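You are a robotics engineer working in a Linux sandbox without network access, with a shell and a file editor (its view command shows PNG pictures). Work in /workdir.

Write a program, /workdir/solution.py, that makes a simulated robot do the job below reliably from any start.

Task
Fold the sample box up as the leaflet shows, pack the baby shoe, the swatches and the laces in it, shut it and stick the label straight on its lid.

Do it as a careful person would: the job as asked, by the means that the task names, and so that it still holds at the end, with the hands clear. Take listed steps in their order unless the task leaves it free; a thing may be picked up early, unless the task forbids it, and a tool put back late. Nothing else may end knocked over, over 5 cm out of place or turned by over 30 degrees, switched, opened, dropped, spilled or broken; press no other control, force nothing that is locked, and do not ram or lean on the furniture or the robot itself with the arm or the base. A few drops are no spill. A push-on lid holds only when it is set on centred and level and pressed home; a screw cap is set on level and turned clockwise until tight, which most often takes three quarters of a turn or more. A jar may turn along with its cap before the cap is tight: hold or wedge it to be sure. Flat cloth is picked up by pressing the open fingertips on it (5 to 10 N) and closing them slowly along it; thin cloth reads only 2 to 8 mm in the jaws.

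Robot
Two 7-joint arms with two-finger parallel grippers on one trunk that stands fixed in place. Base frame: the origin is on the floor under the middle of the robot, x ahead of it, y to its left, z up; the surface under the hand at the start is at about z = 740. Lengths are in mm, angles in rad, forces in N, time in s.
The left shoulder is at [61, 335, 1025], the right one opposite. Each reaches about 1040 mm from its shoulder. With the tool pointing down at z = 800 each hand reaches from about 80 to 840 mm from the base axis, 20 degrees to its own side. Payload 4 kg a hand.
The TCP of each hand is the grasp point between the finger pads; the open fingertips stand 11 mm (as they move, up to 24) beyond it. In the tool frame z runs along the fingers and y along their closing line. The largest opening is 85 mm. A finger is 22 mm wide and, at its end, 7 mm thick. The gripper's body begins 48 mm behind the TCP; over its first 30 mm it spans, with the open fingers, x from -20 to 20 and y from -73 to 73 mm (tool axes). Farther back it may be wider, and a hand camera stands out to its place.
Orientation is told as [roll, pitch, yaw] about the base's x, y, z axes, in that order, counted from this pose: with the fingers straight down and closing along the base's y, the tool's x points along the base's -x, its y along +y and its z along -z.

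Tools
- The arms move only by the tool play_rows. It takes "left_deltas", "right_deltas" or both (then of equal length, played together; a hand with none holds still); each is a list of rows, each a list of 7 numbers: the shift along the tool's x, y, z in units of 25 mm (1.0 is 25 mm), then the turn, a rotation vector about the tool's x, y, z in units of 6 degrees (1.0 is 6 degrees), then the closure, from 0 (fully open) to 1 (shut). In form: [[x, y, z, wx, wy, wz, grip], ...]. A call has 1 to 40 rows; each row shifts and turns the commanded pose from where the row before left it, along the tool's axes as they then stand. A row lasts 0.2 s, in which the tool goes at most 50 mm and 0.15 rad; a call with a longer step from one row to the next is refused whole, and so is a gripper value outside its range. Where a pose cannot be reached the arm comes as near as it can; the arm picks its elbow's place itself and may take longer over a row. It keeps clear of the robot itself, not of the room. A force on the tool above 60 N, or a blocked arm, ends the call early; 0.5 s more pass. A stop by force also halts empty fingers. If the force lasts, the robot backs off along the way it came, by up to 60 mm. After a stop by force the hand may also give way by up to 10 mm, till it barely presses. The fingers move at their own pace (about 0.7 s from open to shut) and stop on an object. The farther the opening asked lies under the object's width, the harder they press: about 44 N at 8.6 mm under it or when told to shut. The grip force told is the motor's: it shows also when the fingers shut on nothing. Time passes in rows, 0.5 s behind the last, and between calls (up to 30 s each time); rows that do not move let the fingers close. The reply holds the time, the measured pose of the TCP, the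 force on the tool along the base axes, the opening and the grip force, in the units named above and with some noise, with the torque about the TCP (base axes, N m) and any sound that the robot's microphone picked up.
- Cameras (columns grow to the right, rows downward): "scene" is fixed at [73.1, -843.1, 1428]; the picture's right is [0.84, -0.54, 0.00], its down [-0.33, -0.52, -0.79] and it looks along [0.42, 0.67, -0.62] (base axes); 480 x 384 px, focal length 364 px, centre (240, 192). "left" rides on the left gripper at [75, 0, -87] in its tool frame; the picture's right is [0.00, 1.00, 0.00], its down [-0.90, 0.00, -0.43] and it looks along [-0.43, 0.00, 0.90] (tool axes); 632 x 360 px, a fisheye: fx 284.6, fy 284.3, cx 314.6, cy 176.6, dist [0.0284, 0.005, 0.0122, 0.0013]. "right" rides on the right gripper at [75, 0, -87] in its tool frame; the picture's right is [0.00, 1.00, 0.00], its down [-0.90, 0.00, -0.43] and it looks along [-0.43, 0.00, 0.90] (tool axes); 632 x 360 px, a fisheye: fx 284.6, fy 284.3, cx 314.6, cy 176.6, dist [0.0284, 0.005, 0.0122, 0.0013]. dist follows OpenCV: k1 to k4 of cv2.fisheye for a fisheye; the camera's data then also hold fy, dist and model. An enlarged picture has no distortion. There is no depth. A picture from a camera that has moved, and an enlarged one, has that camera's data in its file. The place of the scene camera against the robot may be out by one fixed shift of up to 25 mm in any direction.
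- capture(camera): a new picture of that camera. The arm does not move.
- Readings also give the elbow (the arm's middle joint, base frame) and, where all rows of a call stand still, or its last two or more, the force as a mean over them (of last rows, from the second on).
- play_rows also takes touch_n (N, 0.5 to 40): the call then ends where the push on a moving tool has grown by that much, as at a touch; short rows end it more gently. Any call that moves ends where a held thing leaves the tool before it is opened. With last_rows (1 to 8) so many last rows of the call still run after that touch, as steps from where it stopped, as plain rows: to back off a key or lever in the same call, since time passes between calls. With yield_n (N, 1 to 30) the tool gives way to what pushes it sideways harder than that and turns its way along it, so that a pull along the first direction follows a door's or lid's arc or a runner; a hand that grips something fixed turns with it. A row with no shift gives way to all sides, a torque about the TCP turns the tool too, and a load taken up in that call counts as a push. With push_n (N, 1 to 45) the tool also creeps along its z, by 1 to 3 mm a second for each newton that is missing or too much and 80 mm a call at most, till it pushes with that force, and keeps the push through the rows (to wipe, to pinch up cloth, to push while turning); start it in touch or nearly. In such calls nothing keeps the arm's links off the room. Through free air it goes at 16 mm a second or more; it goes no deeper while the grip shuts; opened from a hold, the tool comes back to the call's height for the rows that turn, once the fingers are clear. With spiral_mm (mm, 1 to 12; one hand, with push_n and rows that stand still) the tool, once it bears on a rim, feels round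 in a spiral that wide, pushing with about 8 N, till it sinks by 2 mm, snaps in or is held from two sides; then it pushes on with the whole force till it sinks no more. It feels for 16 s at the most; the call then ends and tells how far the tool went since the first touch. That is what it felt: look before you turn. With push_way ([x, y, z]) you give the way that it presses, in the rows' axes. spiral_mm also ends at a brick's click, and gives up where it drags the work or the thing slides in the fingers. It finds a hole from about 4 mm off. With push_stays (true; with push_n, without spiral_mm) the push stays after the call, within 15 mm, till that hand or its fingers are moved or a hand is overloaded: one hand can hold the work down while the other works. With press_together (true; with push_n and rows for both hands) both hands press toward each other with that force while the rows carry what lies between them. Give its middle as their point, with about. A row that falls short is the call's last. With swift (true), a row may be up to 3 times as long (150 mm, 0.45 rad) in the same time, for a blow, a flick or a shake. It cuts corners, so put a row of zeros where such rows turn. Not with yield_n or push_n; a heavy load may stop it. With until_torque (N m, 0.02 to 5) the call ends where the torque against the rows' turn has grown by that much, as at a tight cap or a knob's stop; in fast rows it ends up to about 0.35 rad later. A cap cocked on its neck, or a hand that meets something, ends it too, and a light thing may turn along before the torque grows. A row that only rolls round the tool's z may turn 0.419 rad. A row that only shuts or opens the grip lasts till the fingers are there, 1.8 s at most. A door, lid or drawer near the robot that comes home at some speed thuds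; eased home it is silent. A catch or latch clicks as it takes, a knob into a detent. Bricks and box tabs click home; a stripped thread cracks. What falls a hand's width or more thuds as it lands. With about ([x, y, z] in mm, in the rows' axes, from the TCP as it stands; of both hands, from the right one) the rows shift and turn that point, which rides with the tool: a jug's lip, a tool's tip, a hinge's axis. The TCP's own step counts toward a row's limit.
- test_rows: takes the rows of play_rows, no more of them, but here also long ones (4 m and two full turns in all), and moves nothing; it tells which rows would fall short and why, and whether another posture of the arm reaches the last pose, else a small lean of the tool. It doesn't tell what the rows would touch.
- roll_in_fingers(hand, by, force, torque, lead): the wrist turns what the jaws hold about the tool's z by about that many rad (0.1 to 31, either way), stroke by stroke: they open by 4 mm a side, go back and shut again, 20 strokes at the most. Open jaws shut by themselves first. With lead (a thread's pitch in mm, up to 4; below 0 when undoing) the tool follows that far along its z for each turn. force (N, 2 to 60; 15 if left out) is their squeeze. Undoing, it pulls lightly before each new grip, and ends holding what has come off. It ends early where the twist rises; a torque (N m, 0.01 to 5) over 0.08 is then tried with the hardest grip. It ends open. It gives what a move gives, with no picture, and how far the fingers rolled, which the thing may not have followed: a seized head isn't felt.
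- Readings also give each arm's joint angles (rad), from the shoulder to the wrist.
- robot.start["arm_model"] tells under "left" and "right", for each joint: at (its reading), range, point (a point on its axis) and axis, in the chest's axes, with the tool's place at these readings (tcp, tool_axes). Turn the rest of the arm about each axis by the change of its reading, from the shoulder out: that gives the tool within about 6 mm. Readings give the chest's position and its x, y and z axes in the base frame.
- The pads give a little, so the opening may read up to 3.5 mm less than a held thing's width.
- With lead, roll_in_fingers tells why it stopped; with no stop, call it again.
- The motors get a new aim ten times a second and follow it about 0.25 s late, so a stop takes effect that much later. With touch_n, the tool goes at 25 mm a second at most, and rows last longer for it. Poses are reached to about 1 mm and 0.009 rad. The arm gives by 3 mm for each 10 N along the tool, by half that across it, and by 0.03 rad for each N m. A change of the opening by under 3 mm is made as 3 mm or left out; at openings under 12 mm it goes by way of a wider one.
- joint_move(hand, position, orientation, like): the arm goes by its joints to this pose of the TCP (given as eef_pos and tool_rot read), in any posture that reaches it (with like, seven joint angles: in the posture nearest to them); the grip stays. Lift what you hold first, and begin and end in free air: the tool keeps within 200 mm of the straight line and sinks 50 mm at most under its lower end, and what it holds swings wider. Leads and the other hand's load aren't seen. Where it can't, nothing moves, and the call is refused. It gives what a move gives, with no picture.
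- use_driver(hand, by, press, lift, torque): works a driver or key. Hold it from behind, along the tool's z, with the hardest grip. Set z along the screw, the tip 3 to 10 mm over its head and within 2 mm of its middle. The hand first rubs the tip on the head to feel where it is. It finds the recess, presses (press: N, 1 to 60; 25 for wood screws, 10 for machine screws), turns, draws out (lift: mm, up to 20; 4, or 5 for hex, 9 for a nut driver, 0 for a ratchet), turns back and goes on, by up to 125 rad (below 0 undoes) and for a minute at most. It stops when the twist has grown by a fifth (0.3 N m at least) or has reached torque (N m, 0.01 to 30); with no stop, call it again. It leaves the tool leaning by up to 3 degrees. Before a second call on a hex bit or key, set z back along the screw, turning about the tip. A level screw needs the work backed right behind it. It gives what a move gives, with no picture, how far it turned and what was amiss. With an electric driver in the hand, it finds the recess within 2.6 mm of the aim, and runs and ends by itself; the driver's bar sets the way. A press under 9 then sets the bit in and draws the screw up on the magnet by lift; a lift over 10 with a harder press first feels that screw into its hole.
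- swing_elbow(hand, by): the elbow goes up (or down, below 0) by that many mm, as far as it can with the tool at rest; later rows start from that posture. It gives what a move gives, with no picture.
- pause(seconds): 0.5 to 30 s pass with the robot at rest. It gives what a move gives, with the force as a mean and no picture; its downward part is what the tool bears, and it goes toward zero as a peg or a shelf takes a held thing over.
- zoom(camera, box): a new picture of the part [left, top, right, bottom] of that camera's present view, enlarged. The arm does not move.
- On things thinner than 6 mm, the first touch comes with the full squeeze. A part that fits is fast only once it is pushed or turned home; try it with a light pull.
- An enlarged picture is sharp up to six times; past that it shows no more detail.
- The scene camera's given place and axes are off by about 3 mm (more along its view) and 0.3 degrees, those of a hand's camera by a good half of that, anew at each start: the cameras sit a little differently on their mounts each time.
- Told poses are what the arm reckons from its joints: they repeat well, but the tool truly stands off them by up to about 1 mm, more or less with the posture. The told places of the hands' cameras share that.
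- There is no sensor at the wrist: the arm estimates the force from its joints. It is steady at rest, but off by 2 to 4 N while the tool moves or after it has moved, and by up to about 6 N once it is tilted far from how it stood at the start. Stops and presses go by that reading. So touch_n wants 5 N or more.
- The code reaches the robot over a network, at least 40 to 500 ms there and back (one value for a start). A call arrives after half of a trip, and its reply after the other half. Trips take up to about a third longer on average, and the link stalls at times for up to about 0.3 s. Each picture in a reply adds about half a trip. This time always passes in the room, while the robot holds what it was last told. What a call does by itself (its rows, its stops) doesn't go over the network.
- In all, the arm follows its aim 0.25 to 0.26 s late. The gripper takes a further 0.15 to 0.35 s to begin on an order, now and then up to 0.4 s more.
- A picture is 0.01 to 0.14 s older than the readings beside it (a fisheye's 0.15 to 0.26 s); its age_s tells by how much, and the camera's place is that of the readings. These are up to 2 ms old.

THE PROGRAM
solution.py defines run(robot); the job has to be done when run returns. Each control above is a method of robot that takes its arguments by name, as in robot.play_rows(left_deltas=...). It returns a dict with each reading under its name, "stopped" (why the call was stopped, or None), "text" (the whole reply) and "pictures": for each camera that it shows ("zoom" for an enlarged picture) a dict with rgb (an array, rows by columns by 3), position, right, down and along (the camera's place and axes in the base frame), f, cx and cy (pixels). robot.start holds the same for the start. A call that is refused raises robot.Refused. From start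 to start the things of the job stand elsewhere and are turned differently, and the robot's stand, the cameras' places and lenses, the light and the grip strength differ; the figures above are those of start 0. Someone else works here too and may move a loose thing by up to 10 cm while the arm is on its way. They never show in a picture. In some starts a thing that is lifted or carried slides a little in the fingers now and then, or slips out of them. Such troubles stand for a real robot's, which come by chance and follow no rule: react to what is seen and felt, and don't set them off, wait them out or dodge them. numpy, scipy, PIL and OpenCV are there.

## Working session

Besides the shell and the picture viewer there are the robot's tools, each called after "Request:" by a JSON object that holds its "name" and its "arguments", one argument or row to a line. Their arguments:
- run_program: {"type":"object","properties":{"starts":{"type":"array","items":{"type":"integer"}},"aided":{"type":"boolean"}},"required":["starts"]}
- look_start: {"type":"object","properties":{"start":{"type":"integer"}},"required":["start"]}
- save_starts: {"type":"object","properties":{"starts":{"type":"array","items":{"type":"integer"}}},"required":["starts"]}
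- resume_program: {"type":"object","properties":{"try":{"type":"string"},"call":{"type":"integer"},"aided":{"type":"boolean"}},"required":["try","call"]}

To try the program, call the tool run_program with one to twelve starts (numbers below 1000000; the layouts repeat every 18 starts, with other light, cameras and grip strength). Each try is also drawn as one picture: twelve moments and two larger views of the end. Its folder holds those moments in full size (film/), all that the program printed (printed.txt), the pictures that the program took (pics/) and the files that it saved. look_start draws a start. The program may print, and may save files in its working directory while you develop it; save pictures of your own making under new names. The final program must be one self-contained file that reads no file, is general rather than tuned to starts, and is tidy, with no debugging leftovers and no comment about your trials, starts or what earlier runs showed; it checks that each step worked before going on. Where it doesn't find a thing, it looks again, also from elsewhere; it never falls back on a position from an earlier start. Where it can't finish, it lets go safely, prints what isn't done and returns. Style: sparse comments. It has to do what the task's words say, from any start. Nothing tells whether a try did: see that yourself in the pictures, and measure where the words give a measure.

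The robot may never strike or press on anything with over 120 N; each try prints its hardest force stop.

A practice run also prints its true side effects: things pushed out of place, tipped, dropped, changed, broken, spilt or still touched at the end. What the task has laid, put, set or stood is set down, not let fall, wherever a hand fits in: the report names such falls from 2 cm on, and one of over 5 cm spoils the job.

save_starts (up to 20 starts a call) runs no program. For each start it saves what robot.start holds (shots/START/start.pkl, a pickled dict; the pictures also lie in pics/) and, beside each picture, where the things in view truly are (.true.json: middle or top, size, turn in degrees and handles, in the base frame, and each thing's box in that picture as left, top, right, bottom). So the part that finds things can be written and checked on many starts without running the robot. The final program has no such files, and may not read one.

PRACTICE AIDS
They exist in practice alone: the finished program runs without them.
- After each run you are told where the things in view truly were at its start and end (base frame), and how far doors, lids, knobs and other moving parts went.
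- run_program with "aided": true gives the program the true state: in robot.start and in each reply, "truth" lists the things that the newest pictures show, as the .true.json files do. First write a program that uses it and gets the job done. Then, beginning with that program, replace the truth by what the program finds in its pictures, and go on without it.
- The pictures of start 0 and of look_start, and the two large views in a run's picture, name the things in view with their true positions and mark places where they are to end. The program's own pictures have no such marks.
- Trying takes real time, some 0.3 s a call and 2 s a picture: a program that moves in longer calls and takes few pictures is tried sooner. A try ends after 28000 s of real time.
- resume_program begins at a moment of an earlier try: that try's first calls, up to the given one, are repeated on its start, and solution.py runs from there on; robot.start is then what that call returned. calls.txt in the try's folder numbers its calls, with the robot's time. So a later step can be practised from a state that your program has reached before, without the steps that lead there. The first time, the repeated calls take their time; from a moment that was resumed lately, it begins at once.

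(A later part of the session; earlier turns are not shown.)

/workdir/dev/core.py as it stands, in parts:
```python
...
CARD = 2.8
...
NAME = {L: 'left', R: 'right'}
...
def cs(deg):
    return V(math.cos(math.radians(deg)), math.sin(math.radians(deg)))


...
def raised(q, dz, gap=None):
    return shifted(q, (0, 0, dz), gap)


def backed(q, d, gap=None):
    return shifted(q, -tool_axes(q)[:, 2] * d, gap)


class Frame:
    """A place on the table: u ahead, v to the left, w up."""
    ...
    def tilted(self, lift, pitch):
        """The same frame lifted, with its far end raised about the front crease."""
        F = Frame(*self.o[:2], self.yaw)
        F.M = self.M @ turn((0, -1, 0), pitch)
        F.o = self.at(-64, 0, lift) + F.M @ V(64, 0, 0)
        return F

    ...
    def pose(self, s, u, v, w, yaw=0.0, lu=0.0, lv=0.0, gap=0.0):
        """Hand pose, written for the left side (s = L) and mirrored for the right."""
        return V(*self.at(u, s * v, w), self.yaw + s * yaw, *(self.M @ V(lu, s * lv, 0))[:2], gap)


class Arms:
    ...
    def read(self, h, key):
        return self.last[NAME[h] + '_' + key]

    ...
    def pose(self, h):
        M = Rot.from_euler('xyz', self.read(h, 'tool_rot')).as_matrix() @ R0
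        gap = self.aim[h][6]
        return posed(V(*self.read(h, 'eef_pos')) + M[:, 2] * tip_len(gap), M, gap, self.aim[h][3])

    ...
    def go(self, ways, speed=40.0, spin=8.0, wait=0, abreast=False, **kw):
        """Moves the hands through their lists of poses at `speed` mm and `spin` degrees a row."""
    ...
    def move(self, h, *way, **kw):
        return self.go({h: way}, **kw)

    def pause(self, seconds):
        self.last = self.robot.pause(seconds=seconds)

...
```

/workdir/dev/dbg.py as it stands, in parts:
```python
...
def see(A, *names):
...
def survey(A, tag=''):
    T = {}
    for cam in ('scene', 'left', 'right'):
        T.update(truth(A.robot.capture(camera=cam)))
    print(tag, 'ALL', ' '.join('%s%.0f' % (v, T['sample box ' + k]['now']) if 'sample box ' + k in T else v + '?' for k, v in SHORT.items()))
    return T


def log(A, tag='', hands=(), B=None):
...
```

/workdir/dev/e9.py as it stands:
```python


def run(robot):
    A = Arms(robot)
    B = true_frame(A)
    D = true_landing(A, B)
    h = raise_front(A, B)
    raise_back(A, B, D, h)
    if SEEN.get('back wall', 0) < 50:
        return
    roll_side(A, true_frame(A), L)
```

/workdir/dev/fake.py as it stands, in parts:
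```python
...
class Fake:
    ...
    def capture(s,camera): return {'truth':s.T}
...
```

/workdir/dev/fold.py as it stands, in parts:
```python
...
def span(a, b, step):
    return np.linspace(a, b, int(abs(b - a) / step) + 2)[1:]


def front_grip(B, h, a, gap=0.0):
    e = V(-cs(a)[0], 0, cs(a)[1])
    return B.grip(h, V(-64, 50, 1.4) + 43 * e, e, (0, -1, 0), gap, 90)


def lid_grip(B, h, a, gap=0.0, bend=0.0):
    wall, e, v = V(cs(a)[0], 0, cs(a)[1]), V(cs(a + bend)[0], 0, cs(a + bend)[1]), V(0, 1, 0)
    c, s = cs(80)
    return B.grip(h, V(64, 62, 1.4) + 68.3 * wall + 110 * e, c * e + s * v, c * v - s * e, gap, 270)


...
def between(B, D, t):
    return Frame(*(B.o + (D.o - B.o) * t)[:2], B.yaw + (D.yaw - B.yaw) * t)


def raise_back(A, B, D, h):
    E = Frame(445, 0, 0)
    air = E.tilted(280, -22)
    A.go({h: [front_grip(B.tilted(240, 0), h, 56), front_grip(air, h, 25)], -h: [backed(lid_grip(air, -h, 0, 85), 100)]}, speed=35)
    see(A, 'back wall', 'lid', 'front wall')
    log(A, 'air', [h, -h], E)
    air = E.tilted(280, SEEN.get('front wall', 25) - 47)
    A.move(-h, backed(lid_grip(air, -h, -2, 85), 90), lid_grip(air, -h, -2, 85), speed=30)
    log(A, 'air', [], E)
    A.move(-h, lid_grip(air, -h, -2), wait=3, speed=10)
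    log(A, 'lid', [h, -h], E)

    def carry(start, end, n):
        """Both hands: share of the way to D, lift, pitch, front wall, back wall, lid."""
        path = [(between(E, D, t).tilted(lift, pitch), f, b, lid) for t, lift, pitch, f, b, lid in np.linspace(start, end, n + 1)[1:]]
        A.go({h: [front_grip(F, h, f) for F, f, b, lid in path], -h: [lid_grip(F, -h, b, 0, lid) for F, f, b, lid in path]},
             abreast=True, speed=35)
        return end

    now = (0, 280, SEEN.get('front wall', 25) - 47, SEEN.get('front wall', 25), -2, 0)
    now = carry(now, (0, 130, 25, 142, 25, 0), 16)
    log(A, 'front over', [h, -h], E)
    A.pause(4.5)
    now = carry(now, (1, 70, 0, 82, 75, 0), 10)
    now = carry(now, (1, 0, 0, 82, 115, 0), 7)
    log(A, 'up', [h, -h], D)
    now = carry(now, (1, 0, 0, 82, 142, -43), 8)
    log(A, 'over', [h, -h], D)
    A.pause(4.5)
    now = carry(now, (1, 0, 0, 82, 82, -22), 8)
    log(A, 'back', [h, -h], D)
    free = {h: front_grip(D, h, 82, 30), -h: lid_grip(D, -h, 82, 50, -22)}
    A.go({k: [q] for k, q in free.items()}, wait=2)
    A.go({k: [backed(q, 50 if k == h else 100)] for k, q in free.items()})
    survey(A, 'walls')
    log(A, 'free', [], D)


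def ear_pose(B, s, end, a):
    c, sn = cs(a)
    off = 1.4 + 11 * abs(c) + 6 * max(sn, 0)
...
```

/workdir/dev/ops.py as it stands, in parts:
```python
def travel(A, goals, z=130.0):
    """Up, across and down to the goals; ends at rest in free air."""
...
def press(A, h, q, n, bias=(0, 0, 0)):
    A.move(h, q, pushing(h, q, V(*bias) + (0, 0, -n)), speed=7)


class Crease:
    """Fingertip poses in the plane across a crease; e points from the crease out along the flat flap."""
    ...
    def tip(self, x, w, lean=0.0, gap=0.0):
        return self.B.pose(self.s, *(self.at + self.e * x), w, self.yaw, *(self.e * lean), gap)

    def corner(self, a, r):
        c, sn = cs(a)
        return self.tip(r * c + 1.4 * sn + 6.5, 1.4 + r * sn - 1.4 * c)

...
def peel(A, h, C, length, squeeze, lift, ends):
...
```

```bash
cd /workdir; cat runs/020_start8/printed.txt | cut -c1-260; ls runs/020_start8 runs/020_start8/film runs/020_start8/pics; cat runs/020_start8/calls.txt | cut -c1-100; cat dev/fake.py dev/mont.py
```

```text
landing [19.0, 400.0, 20.0, -5.0, 24.0]
push L64.4 t13 r[-134.9 -31.4 0.1] d[9 0 0] f[-15 3 1] l[9.8 -24.1 3.9] d[-11 3 -16] f[13 -2 28] box388,-6,741,-4/0
a20 t15 r[-128.5 -32.8 21.8] d[8 2 1] f[-12 1 0] box391,-6,741,-3/0 F19
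a82 t17 r[-81.1 -32.0 65.9] d[3 1 -4] f[-7 -2 10] F76
at wall -1 t23 r[-82.2 -50.6 39.7] d[-1 1 0] f[0 -1 2] w64 F40
pinched t29 r[-82.1 -49.2 42.0] d[-1 -1 -2] f[1 3 2] w3 box389,-6,742,-3/0 F62
not listed ('back wall', 'lid', 'front wall')
air t35 r[-92.5 -49.7 312.4] d[-0 -0 0] f[2 0 -0] w3 l[236.0 162.3 161.2] d[1 -2 -1] f[7 -2 -0] w85 box439,0,989,1/27 F20
air t39
lid t41 r[-92.6 -49.7 312.5] d[-0 -0 0] f[2 0 0] w3 l[206.5 63.4 138.4] d[0 -1 -1] f[7 -2 -0] w3 box440,0,990,0/27 Lid-1
front over t45 r[-44.7 -48.5 171.2] d[-0 -2 -2] f[2 1 2] w4 l[165.3 62.6 322.5] d[1 -1 -1] f[8 -4 -4] w3 box440,1,899,1/28 F139 B20 Lid4 RFe-4 RO-2
up t56 r[-69.7 -48.4 46.9] d[-0 -2 -3] f[-1 -1 6] w3 l[-11.9 62.2 163.3] d[1 -0 -0] f[12 -1 2] w3 box399,21,743,-4/1 F84 B112 Lid3 LFe-1 RFe-1 RO0
over t58 r[-70.1 -48.0 46.9] d[0 -2 -3] f[-2 3 6] w3 l[-7.4 63.0 155.7] d[0 -1 -4] f[8 -1 9] w3 box399,22,741,-4/0 F82 B134 Lid-33
back t66 r[-69.5 -48.4 46.6] d[-0 -2 -3] f[-3 3 8] w3 l[127.8 62.7 165.3] d[1 -1 -1] f[7 -3 1] w3 box400,21,743,-5/1 F84 B80 Lid-20 LBe-1 RBe-1
walls ALL F82 B71 Lid-17 T0 LFe-1 LBe-1 RFe-1 RBe-1 LO? LT? LI? RO0 RT-0 RI? LW0 RW?
free t69 box400,20,741,-5/0 F82 B71
not listed ('left back ear', 'left front ear')
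ear t87 l[32.3 57.1 25.8] d[1 0 0] f[4 0 0] box399,19,741,-4/0 B48
off t88
ear t92 l[-32.5 56.6 25.8] d[-0 0 0] f[6 0 -0] F80 LFe146
off t94 F73 LFe76
ears t96 l[-1.0 247.2 8.2] d[1 0 -0] f[2 -1 1] LFe75
push L63.2 t99 l[-0.6 237.8 0.1] d[0 -6 -1] f[4 9 1] r[-0.6 -31.0 2.7] d[-3 -3 -10] f[0 -1 22]
a20 t100 l[-1.4 232.3 21.8] d[1 -6 -1] f[2 12 2] box399,17,741,-4/0 LT9 LI10
a88 t103 l[-0.8 177.0 66.3] d[-0 -0 -5] f[3 1 11] LT4 LI80
hem t107 l[-0.2 244.1 22.7] d[0 0 -1] f[3 -1 -1] LT1 LI42
half t110 l[-0.4 131.3 87.6] d[0 -0 -1] f[5 1 0] LO31 LT10 LI79
level t113 l[0.1 73.3 64.3] d[-0 -0 -1] f[4 -1 2] w46 LFe76 LO14 LT8 LI128
down t118 l[-0.3 83.2 37.3] d[0 1 -0] f[3 -0 1] w18 LFe75 LO12 LT0 LI70
squeezed t120 l[-0.6 89.6 33.3] d[1 0 -0] f[3 -1 1]
open t122 l[-0.0 89.2 33.3] d[0 1 -0] f[3 -0 1] w25
free t123 box399,17,742,-4/0
side ALL F73 B48 Lid? T? LFe75 LBe-1 RFe-1 RBe-1 LO12 LT0 LI70 RO0 RT? RI? LW? RW?
runs/020_start8:
calls.txt
film
film.png
pics
printed.txt
solution.py

runs/020_start8/film:
00_0s.png
01_8s.png
02_20s.png
03_37s.png
04_50s.png
05_64s.png
06_70s.png
07_82s.png
08_92s.png
09_113s.png
10_122s.png
11_125s.png

runs/020_start8/pics:
000_left.json
000_left.png
000_right.json
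000_right.png
000_scene.json
000_scene.png
001_left.json
001_left.png
002_right.json
002_right.png
003_scene.json
003_scene.png
006_left.json
006_left.png
020_left.json
020_left.png
021_right.json
021_right.png
022_scene.json
022_scene.png
039_scene.json
039_scene.png
040_left.json
040_left.png
041_right.json
041_right.png
044_left.json
044_left.png
045_right.json
045_right.png
046_scene.json
046_scene.png
055_left.json
055_left.png
066_scene.json
066_scene.png
072_scene.json
072_scene.png
073_left.json
073_left.png
074_right.json
074_right.png
1 0.2 s capture
2 0.9 s capture
3 1.5 s capture
4 7.8 s play_rows
5 8.2 s capture
6 10.5 s play_rows
7 12.6 s play_rows
8 14.7 s play_rows
9 17.3 s play_rows
10 20.2 s pause
11 22.7 s play_rows
12 24.9 s play_rows
13 29.0 s play_rows
14 34.9 s play_rows
15 35.3 s capture
16 35.9 s capture
17 36.5 s capture
18 38.9 s play_rows
19 41.0 s play_rows
20 45.1 s play_rows
21 50.5 s pause
22 53.5 s play_rows
23 55.8 s play_rows
24 58.5 s play_rows
25 63.8 s pause
26 66.3 s play_rows
27 67.8 s play_rows
28 69.4 s play_rows
29 69.9 s capture
30 70.5 s capture
31 71.0 s capture
32 79.9 s play_rows
33 80.3 s capture
34 80.9 s capture
35 81.5 s capture
36 83.5 s play_rows
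37 86.9 s play_rows
38 88.2 s play_rows
39 92.2 s play_rows
40 93.5 s play_rows
41 95.8 s play_rows
42 96.2 s capture
43 98.6 s play_rows
44 100.5 s play_rows
45 103.2 s play_rows
46 105.1 s pause
47 107.0 s play_rows
48 109.8 s play_rows
49 113.3 s play_rows
50 113.7 s capture
51 117.8 s play_rows
52 119.5 s play_rows
53 121.5 s play_rows
54 123.1 s play_rows
55 123.5 s capture
56 124.2 s capture
57 124.7 s capture
"""Kinematic stand-in for the robot: follows rows by IK, reports limits. usage: fake.py start..."""
import sys,pickle,json,importlib.util
sys.path.insert(0,'/workdir/dev')
from kin import *
from lay import things
import os
NEAR=int(os.environ.get('NEAR',45))
class Fake:
    class Refused(Exception): pass
    def __init__(s,n):
        s.start=pickle.load(open('/workdir/shots/%d/start.pkl'%n,'rb')); s.T=list(things(n).values()); s.start['truth']=s.T
        s.K={h:Kin(h,s.start) for h in ('left','right')}; s.q={h:V(*s.start[h+'_joint angles']) for h in s.K}
        s.P={h:(V(*s.start[h+'_eef_pos']),Rot.from_euler('xyz',s.start[h+'_tool_rot']).as_matrix()@R0) for h in s.K}
        s.g={h:85. for h in s.K}; s.t=0; s.pref={h:q.copy() for h,q in s.q.items()}
    def reply(s,txt=''):
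        r={'t':s.t,'stopped':None,'text':txt,'truth':s.T}
        for h in s.K:
            p,M=s.P[h]
            r.update({h+'_eef_pos':p,h+'_tool_rot':Rot.from_matrix(M@R0).as_euler('xyz'),h+'_wrist_force':[0,0,0],h+'_ft_torque':[0,0,0],h+'_gripper_width':s.g[h],h+'_joint angles':s.q[h]})
        return r
    def body(s,h):
        p,M,ax,pt=s.K[h].fk(s.q[h]); el,wr=pt[3],p-M[:,2]*309
        t=np.linspace(0,1,14)[:,None]
        P=np.vstack([el+(wr-el)*t,wr+(p-M[:,2]*95-wr)*t,p+M@V(75,0,-90),p+M@V(0,45,-60),p+M@V(0,-45,-60),p+M@V(0,0,-25),p+M@V(0,0,10)])
        return P,np.r_[np.full(28,45.),22,22,22,25,13]
    def play_rows(s,**kw):
        txt=[]; hs=[h for h in s.K if kw.get(h+'_deltas')]; n=len(kw[hs[0]+'_deltas']); worst={h:0 for h in hs}; lim={h:set() for h in hs}; near=(999,)
        for i in range(n):
            for h in hs:
                p,M=s.P[h]; r=V(*kw[h+'_deltas'][i]); k=3 if kw.get('swift') else 1
                assert np.linalg.norm(r[:3])<=2.0*k and np.linalg.norm(r[3:6])*math.radians(6)<=0.15*k and 0<=r[6]<=1,r
                p=p+M@r[:3]*25; M=M@turn(r[3:6],6); s.g[h]=85*(1-r[6]); s.P[h]=(p,M)
                s.q[h],e,a=s.K[h].ik(p,M,s.q[h],1,15); worst[h]=max(worst[h],round(e+a*3))
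                lim[h]|={i+1 for i in range(7) if min(abs(s.q[h][i]-s.K[h].lim[i]))<0.05}
            (P,r),(Q,u)=s.body('left'),s.body('right')
            d=np.linalg.norm(P[:,None]-Q[None],axis=-1)-r[:,None]-u[None]
            near=min(near,(int(d.min()),*map(int,np.unravel_index(d.argmin(),d.shape))))
        for h in hs:
            if worst[h]>2 or lim[h]: txt.append('%s SHORT %d lim%s q%s'%(h,worst[h],sorted(lim[h]),np.degrees(s.q[h]).astype(int)))
        if near[0]<NEAR: txt.append('NEAR%s'%(near,))
        s.t+=n*0.2+0.7
        if txt: print('[!!',*txt,end=']')
        return s.reply()
    def pause(s,seconds): s.t+=seconds; return s.reply()
    def capture(s,camera): return {'truth':s.T}
if __name__=='__main__':
    for n in map(int,sys.argv[1:]):
        sp=importlib.util.spec_from_file_location('sol','/workdir/solution.py'); m=importlib.util.module_from_spec(sp); sp.loader.exec_module(m)
        m.log=lambda A,tag='',*a,**k:print(tag,end=';'); m.survey=lambda *a:None; m.see=lambda *a:None
        print('=== start',n); f=Fake(n); m.run(f); print('t',f.t)
import sys,glob
from PIL import Image, ImageDraw
def mont(fs,out,cols=2,scale=1.0):
    ims=[Image.open(f).convert('RGB') for f in fs]
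    ims=[i.resize((int(i.width*scale),int(i.height*scale)),Image.LANCZOS) if scale!=1 else i for i in ims]
    w=max(i.width for i in ims);h=max(i.height for i in ims)
    rows=(len(ims)+cols-1)//cols
    W=Image.new('RGB',(w*cols,h*rows))
    for k,(i,f) in enumerate(zip(ims,fs)):
        ImageDraw.Draw(i).text((3,3),f.split('/')[-1][:-4],fill=(255,0,255))
        W.paste(i,(w*(k%cols),h*(k//cols)))
    W.save(out)
if __name__=='__main__':
    cols=int(sys.argv[1]); sc=float(sys.argv[2])
    mont(sys.argv[3:],'/workdir/tmp/a.png',cols,sc)
```

View /workdir/tmp/leaf.png

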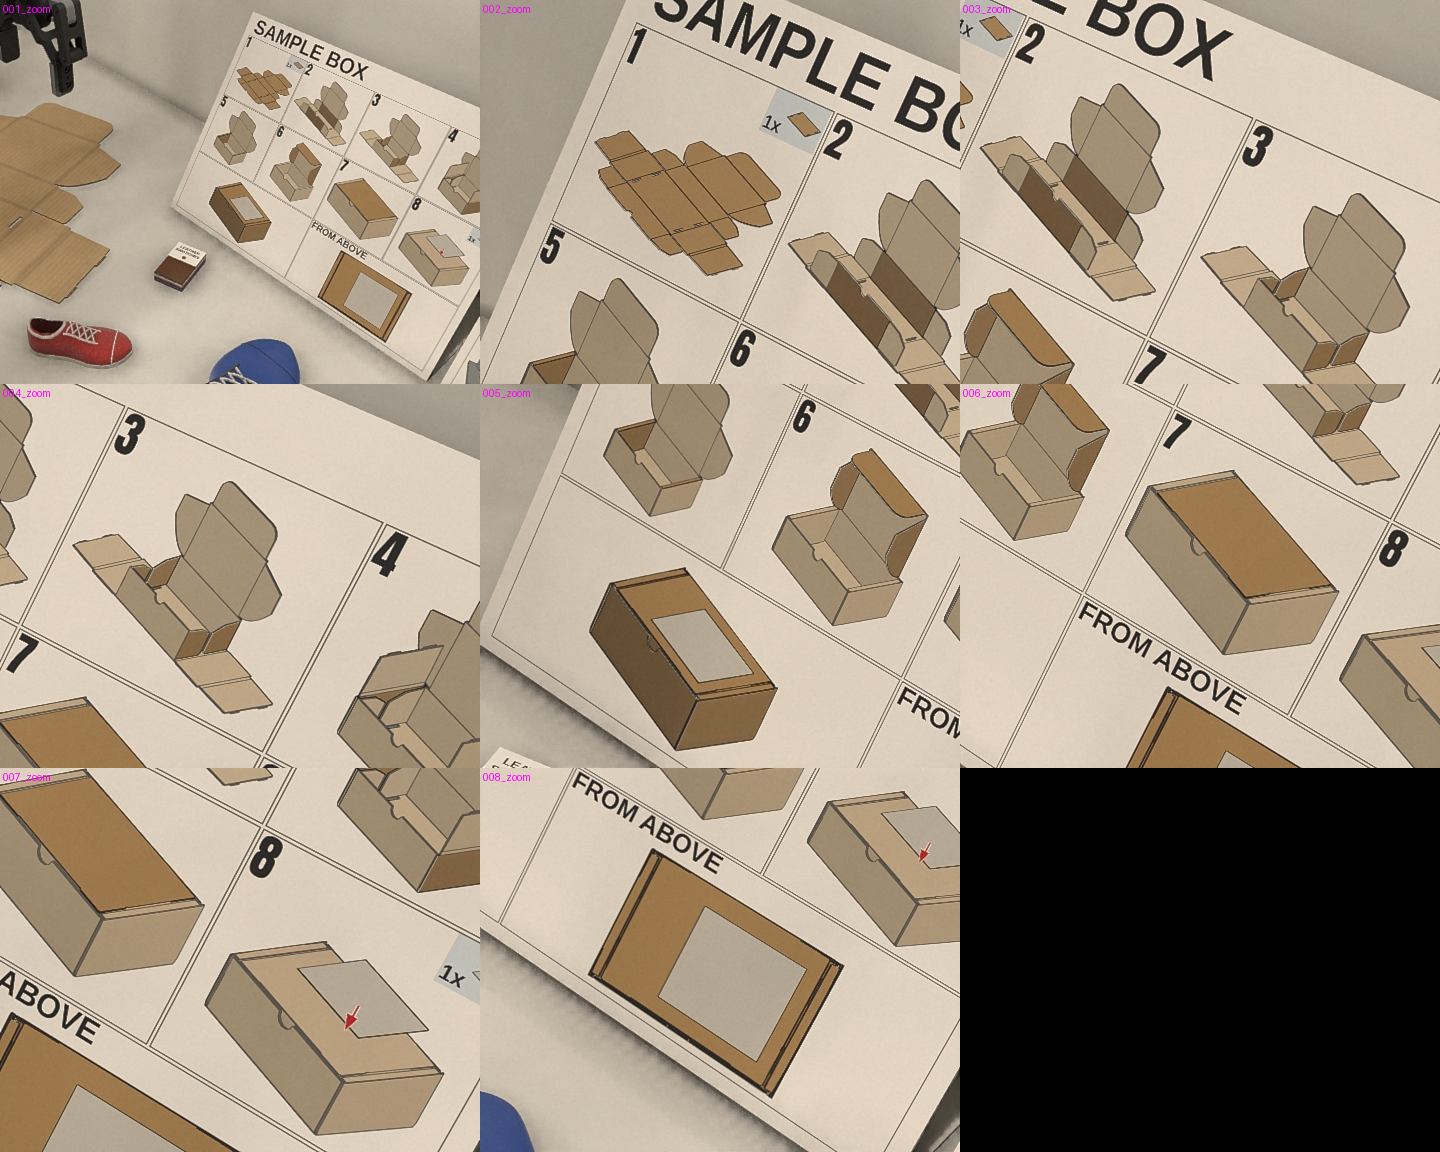

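```bash
cd /workdir; python3 dev/mont.py 2 1.0 runs/020_start8/film/06_70s.png runs/020_start8/film/07_82s.png runs/020_start8/film/08_92s.png runs/020_start8/film/09_113s.png runs/020_start8/pics/044_left.png runs/020_start8/pics/045_right.png; python3 -c "
from PIL import Image; print(Image.open('/workdir/tmp/a.png').size)"
```

```text
(1280, 1200)
```

View /workdir/tmp/a.png

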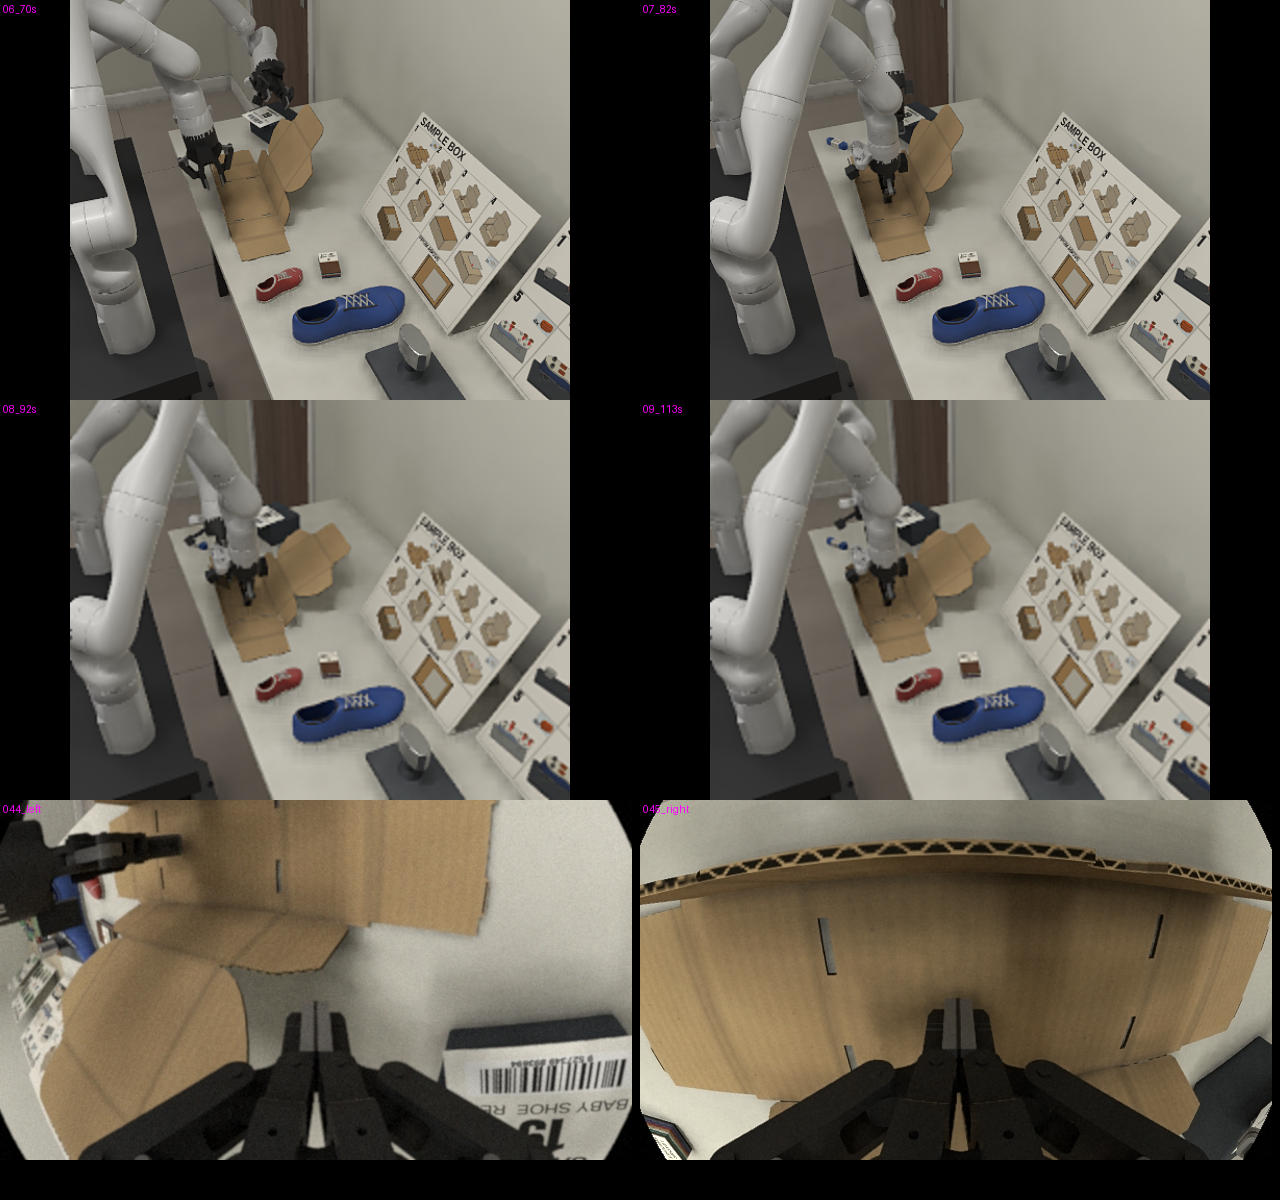

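```bash
cd /workdir/dev; python3 - <<'EOF'
s=open('fold.py').read()
i=s.index('def raise_back'); 
s=s[:i]+'''def raise_back(A, B, D, h):
    E = Frame(445, 0, 0)
    air = E.tilted(330, -22)
    A.go({h: [front_grip(B.tilted(240, 0), h, 56), front_grip(air, h, 25)], -h: [backed(lid_grip(air, -h, 0, 85), 100)]}, speed=35)
    see(A, 'back wall', 'lid')
    log(A, 'air', [h, -h], E)
    air = E.tilted(330, -27)
    A.move(-h, backed(lid_grip(air, -h, -2, 85), 90), lid_grip(air, -h, -2, 85), speed=30)
    log(A, 'air', [], E)
    A.move(-h, lid_grip(air, -h, -2), wait=3, speed=10)
    log(A, 'lid', [h, -h], E)

    def carry(start, end, n):
        """Both hands: share of the way to D, lift, pitch, front wall, back wall, lid."""
        path = [(between(E, D, t).tilted(lift, pitch), f, b, lid) for t, lift, pitch, f, b, lid in np.linspace(start, end, n + 1)[1:]]
        A.go({h: [front_grip(F, h, f) for F, f, b, lid in path], -h: [lid_grip(F, -h, b, 0, lid) for F, f, b, lid in path]},
             abreast=True, speed=35)
        return end

    now = (0, 330, -27, 20, -2, 0)
    now = carry(now, (0, 130, 25, 148, 25, 0), 16)
    log(A, 'front over', [h, -h], E)
    A.pause(4.5)
    now = carry(now, (1, 70, 0, 82, 75, 0), 10)
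    now = carry(now, (1, 0, 0, 76, 115, 0), 7)
    log(A, 'up', [h, -h], D)
    now = carry(now, (1, 0, 0, 72, 158, -43), 8)
    log(A, 'over', [h, -h], D)
    A.pause(4.5)
    now = carry(now, (1, 0, 0, 86, 88, -22), 8)
    log(A, 'back', [h, -h], D)
    free = {h: front_grip(D, h, 86, 30), -h: lid_grip(D, -h, 88, 50, -22)}
    A.go({k: [q] for k, q in free.items()}, wait=2)
    A.go({k: [backed(q, 50 if k == h else 100)] for k, q in free.items()})
    survey(A, 'walls')
    log(A, 'free', [], D)


def ear_pose(B, s, end, a):
    c, sn = cs(a)
    off = 1.4 + 11 * abs(c) + 6 * max(sn, 0)
    return B.pose(s, end * (66 - 46 * sn + off * c), 90 + 46 * c + off * sn, 18, 0, 0, np.interp(a, (0, 90), (40, 30)))


def behind_ear(B, s, end):
    return B.pose(s, end * 104, 139, 18, 0, 0, 40)


def fold_ear(A, B, s, end):
    first = behind_ear(B, s, end)
    A.move(s, backed(first, 80), first, *(ear_pose(B, s, end, a) for a in span(-20, 150, 20)), speed=30)
    log(A, 'ear', [s], B)
    A.move(s, ear_pose(B, s, end, 110), ear_pose(B, s, end, 75), B.pose(s, end * 30, 150, 40, 0, 0, 30), B.pose(s, end * 30, 185, 80, 0, 0, 35))
    log(A, 'off', [], B)


def straddle(B, s, v, w, lean, gap=None):
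    """The inner fingertip at (v, w), the outer one against the upright outer wall."""
    c, sn = cs(lean)
    gap = (95.5 - v) / c if gap is None else gap
    return B.pose(s, 0, v + gap / 2 * c, w - gap / 2 * sn, 0, 0, lean, gap)


def roll_side(A, B, s):
    hold = B.pose(-s, 0, 38, CARD + 1.5, 0, lv=14)
    travel(A, {-s: raised(hold, 8), s: backed(behind_ear(B, s, 1), 80)}, 150)
    name = NAME[s]
    see(A, name + ' back ear', name + ' front ear')
    press(A, -s, hold, 22)
    fold_ear(A, B, s, 1)
    fold_ear(A, B, s, -1)
    C = Crease(B, s, (0, 168.1), (0, 1), 0)
    A.move(s, C.tip(80, 90), raised(C.corner(0, 73), 8))
    log(A, 'ears', [s], B)
    see(A, name + ' inner wall', name + ' outer wall', name + ' wall top')
    peel(A, s, C, 66, lambda a: 11 - a / 20, 2.5, (20, 88))
    A.move(s, C.tip(45, 70), C.tip(82, 40, 10), C.tip(76, 18, 10), speed=30)
    log(A, 'hem', [s], B)
    A.move(s, *(B.pose(s, 0, v, w, 0, 0, lean) for v, w, lean in ((215, 12, 18), (182, 10, 28), (162, 16, 30))), speed=20)
    log(A, 'under', [s], B)
    A.move(s, *(B.pose(s, 0, v, w, 0, 0, lean) for v, w, lean in ((146, 34, 35), (124, 50, 42), (103, 56, 45))), speed=20)
    log(A, 'upright', [s], B)
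    A.move(s, straddle(B, s, 102, 68, 45, 0), straddle(B, s, 88, 79, 45, 18), straddle(B, s, 76, 81, 45, 33), speed=6)
    log(A, 'astride', [s], B)
    A.move(s, straddle(B, s, 64, 76, 45), straddle(B, s, 56, 70, 40), speed=6, spin=4)
    log(A, 'level', [s], B)
    A.robot.capture(camera='scene')
    A.move(s, *(straddle(B, s, *p) for p in ((55, 59, 28), (59, 48, 15), (67, 38, 3))), speed=6, spin=4)
    log(A, 'down', [s], B)
    A.move(s, straddle(B, s, 79, 34, 0), speed=4)
    log(A, 'down', [s], B)
    A.move(s, B.pose(s, 0, 90, 33), wait=3)
    log(A, 'squeezed', [s], B)
    A.move(s, B.pose(s, 0, 90, 33, gap=25), wait=2)
    log(A, 'open', [s], B)
    A.go({s: [B.pose(s, 0, 90, 100, gap=25)], -s: [backed(hold, 100)]})
    log(A, 'free', [], B)
    survey(A, 'side')
'''
open('fold.py','w').write(s)
EOF
./mk.sh dev/core.py dev/dbg.py dev/aid.py dev/ops.py dev/fold.py dev/e9.py; sed -i 's/m.log=lambda/m.SEEN["back wall"]=80; m.log=lambda/' fake.py; NEAR=20 python3 fake.py 8 12 5 3
```

```text
=== start 8
landing [19.0, 400.0, 20.0, -5.0, 24.0]
push L63.5;a20;a82;at wall -1;pinched;[!! left SHORT 0 lim[7] q[ -16   82  -16   37  -67  104 -172]]air;[!! left SHORT 0 lim[7] q[  -8   78  -10   54  -75   97 -166]]air;lid;front over;up;over;back;free;ear;off;[!! left SHORT 0 lim[4] q[-10  48 -43 127  24   4 141]]ear;off;ears;push L62.0;a20;a88;hem;under;upright;astride;level;down;down;squeezed;open;free;t 102.4
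=== start 12
landing [29.0, 460.0, 0.0, 0.0, 31.0]
push L63.5;a20;a82;at wall -1;pinched;[!! left SHORT 0 lim[7] q[ -16   82  -16   37  -67  104 -172]]air;[!! left SHORT 0 lim[7] q[  -8   78  -10   54  -75   97 -166]]air;lid;front over;up;over;back;free;ear;off;ear;off;ears;push L62.0;a20;a88;hem;under;upright;astride;level;down;down;squeezed;open;free;t 102.2
=== start 5
landing [17.0, 465.0, -10.0, -20.0, 30.0]
push L63.5;a20;a82;at wall -1;pinched;[!! left SHORT 0 lim[7] q[ -16   82  -16   37  -67  104 -172]]air;[!! left SHORT 0 lim[7] q[  -8   78  -10   54  -75   97 -166]]air;lid;front over;up;over;back;free;[!! left SHORT 7 lim[7] q[-19  87 -92  42  49  90 174]][!! left SHORT 0 lim[7] q[-19  80 -77  79  52  62 150]]ear;off;ear;off;ears;push L62.0;a20;a88;hem;under;upright;astride;level;down;down;squeezed;open;free;t 102.60000000000001
=== start 3
landing [29.0, 400.0, 0.0, 0.0, 30.0]
push L63.5;a20;a82;at wall 1;pinched;[!! right SHORT 0 lim[7] q[ -16   82  -16   37  -67  104 -172]]air;[!! right SHORT 0 lim[7] q[  -8   78  -10   54  -75   97 -166]]air;lid;front over;up;over;back;free;ear;off;[!! left SHORT 106 lim[4] q[ -4  45 -37 133  17  -5 138]]ear;off;ears;push L62.0;a20;a88;hem;under;upright;astride;level;down;down;squeezed;open;free;t 103.30000000000001
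```

```bash
cd /workdir/dev; python3 - <<'EOF'
s=open('fold.py').read()
s=s.replace("air = E.tilted(330, -22)","air = E.tilted(305, -16)").replace("air = E.tilted(330, -27)","air = E.tilted(305, -21)").replace("now = (0, 330, -27, 20, -2, 0)","now = (0, 305, -21, 20, -2, 0)")
s=s.replace("90 + 46 * c + off * sn, 18, 0, 0, np.interp(a, (0, 90), (40, 30)))","90 + 46 * c + off * sn, 18, 0, (end < 0) * np.interp(a, (0, 90), (8, 0)), np.interp(a, (0, 90), (40, 30)))")
s=s.replace("return B.pose(s, end * 104, 139, 18, 0, 0, 40)","return B.pose(s, end * 104, 139, 18, 12, (end < 0) * 8, 40)")
open('fold.py','w').write(s)
EOF
./mk.sh dev/core.py dev/dbg.py dev/aid.py dev/ops.py dev/fold.py dev/e9.py; NEAR=20 python3 fake.py 8 12 5 3
```

```text
=== start 8
landing [19.0, 400.0, 20.0, -5.0, 24.0]
push L63.5;a20;a82;at wall -1;pinched;air;air;lid;front over;up;over;back;free;ear;off;ear;off;ears;push L62.0;a20;a88;hem;under;upright;astride;level;down;down;squeezed;open;free;t 102.20000000000002
=== start 12
landing [29.0, 460.0, 0.0, 0.0, 31.0]
push L63.5;a20;a82;at wall -1;pinched;air;air;lid;front over;up;over;back;free;ear;off;ear;off;ears;push L62.0;a20;a88;hem;under;upright;astride;level;down;down;squeezed;open;free;t 102.2
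=== start 5
landing [17.0, 465.0, -10.0, -20.0, 30.0]
push L63.5;a20;a82;at wall -1;pinched;air;air;lid;front over;up;over;back;free;[!! left SHORT 0 lim[7] q[-18  78 -65  42  24  83 172]]ear;off;ear;off;ears;push L62.0;a20;a88;hem;under;upright;astride;level;down;down;squeezed;open;free;t 102.4
=== start 3
landing [29.0, 400.0, 0.0, 0.0, 30.0]
push L63.5;a20;a82;at wall 1;pinched;air;air;lid;front over;up;over;back;free;ear;off;[!! left SHORT 0 lim[4] q[ -5  45 -37 133  11  -5 143]]ear;off;ears;push L62.0;a20;a88;hem;under;upright;astride;level;down;down;squeezed;open;free;t 103.50000000000001
```

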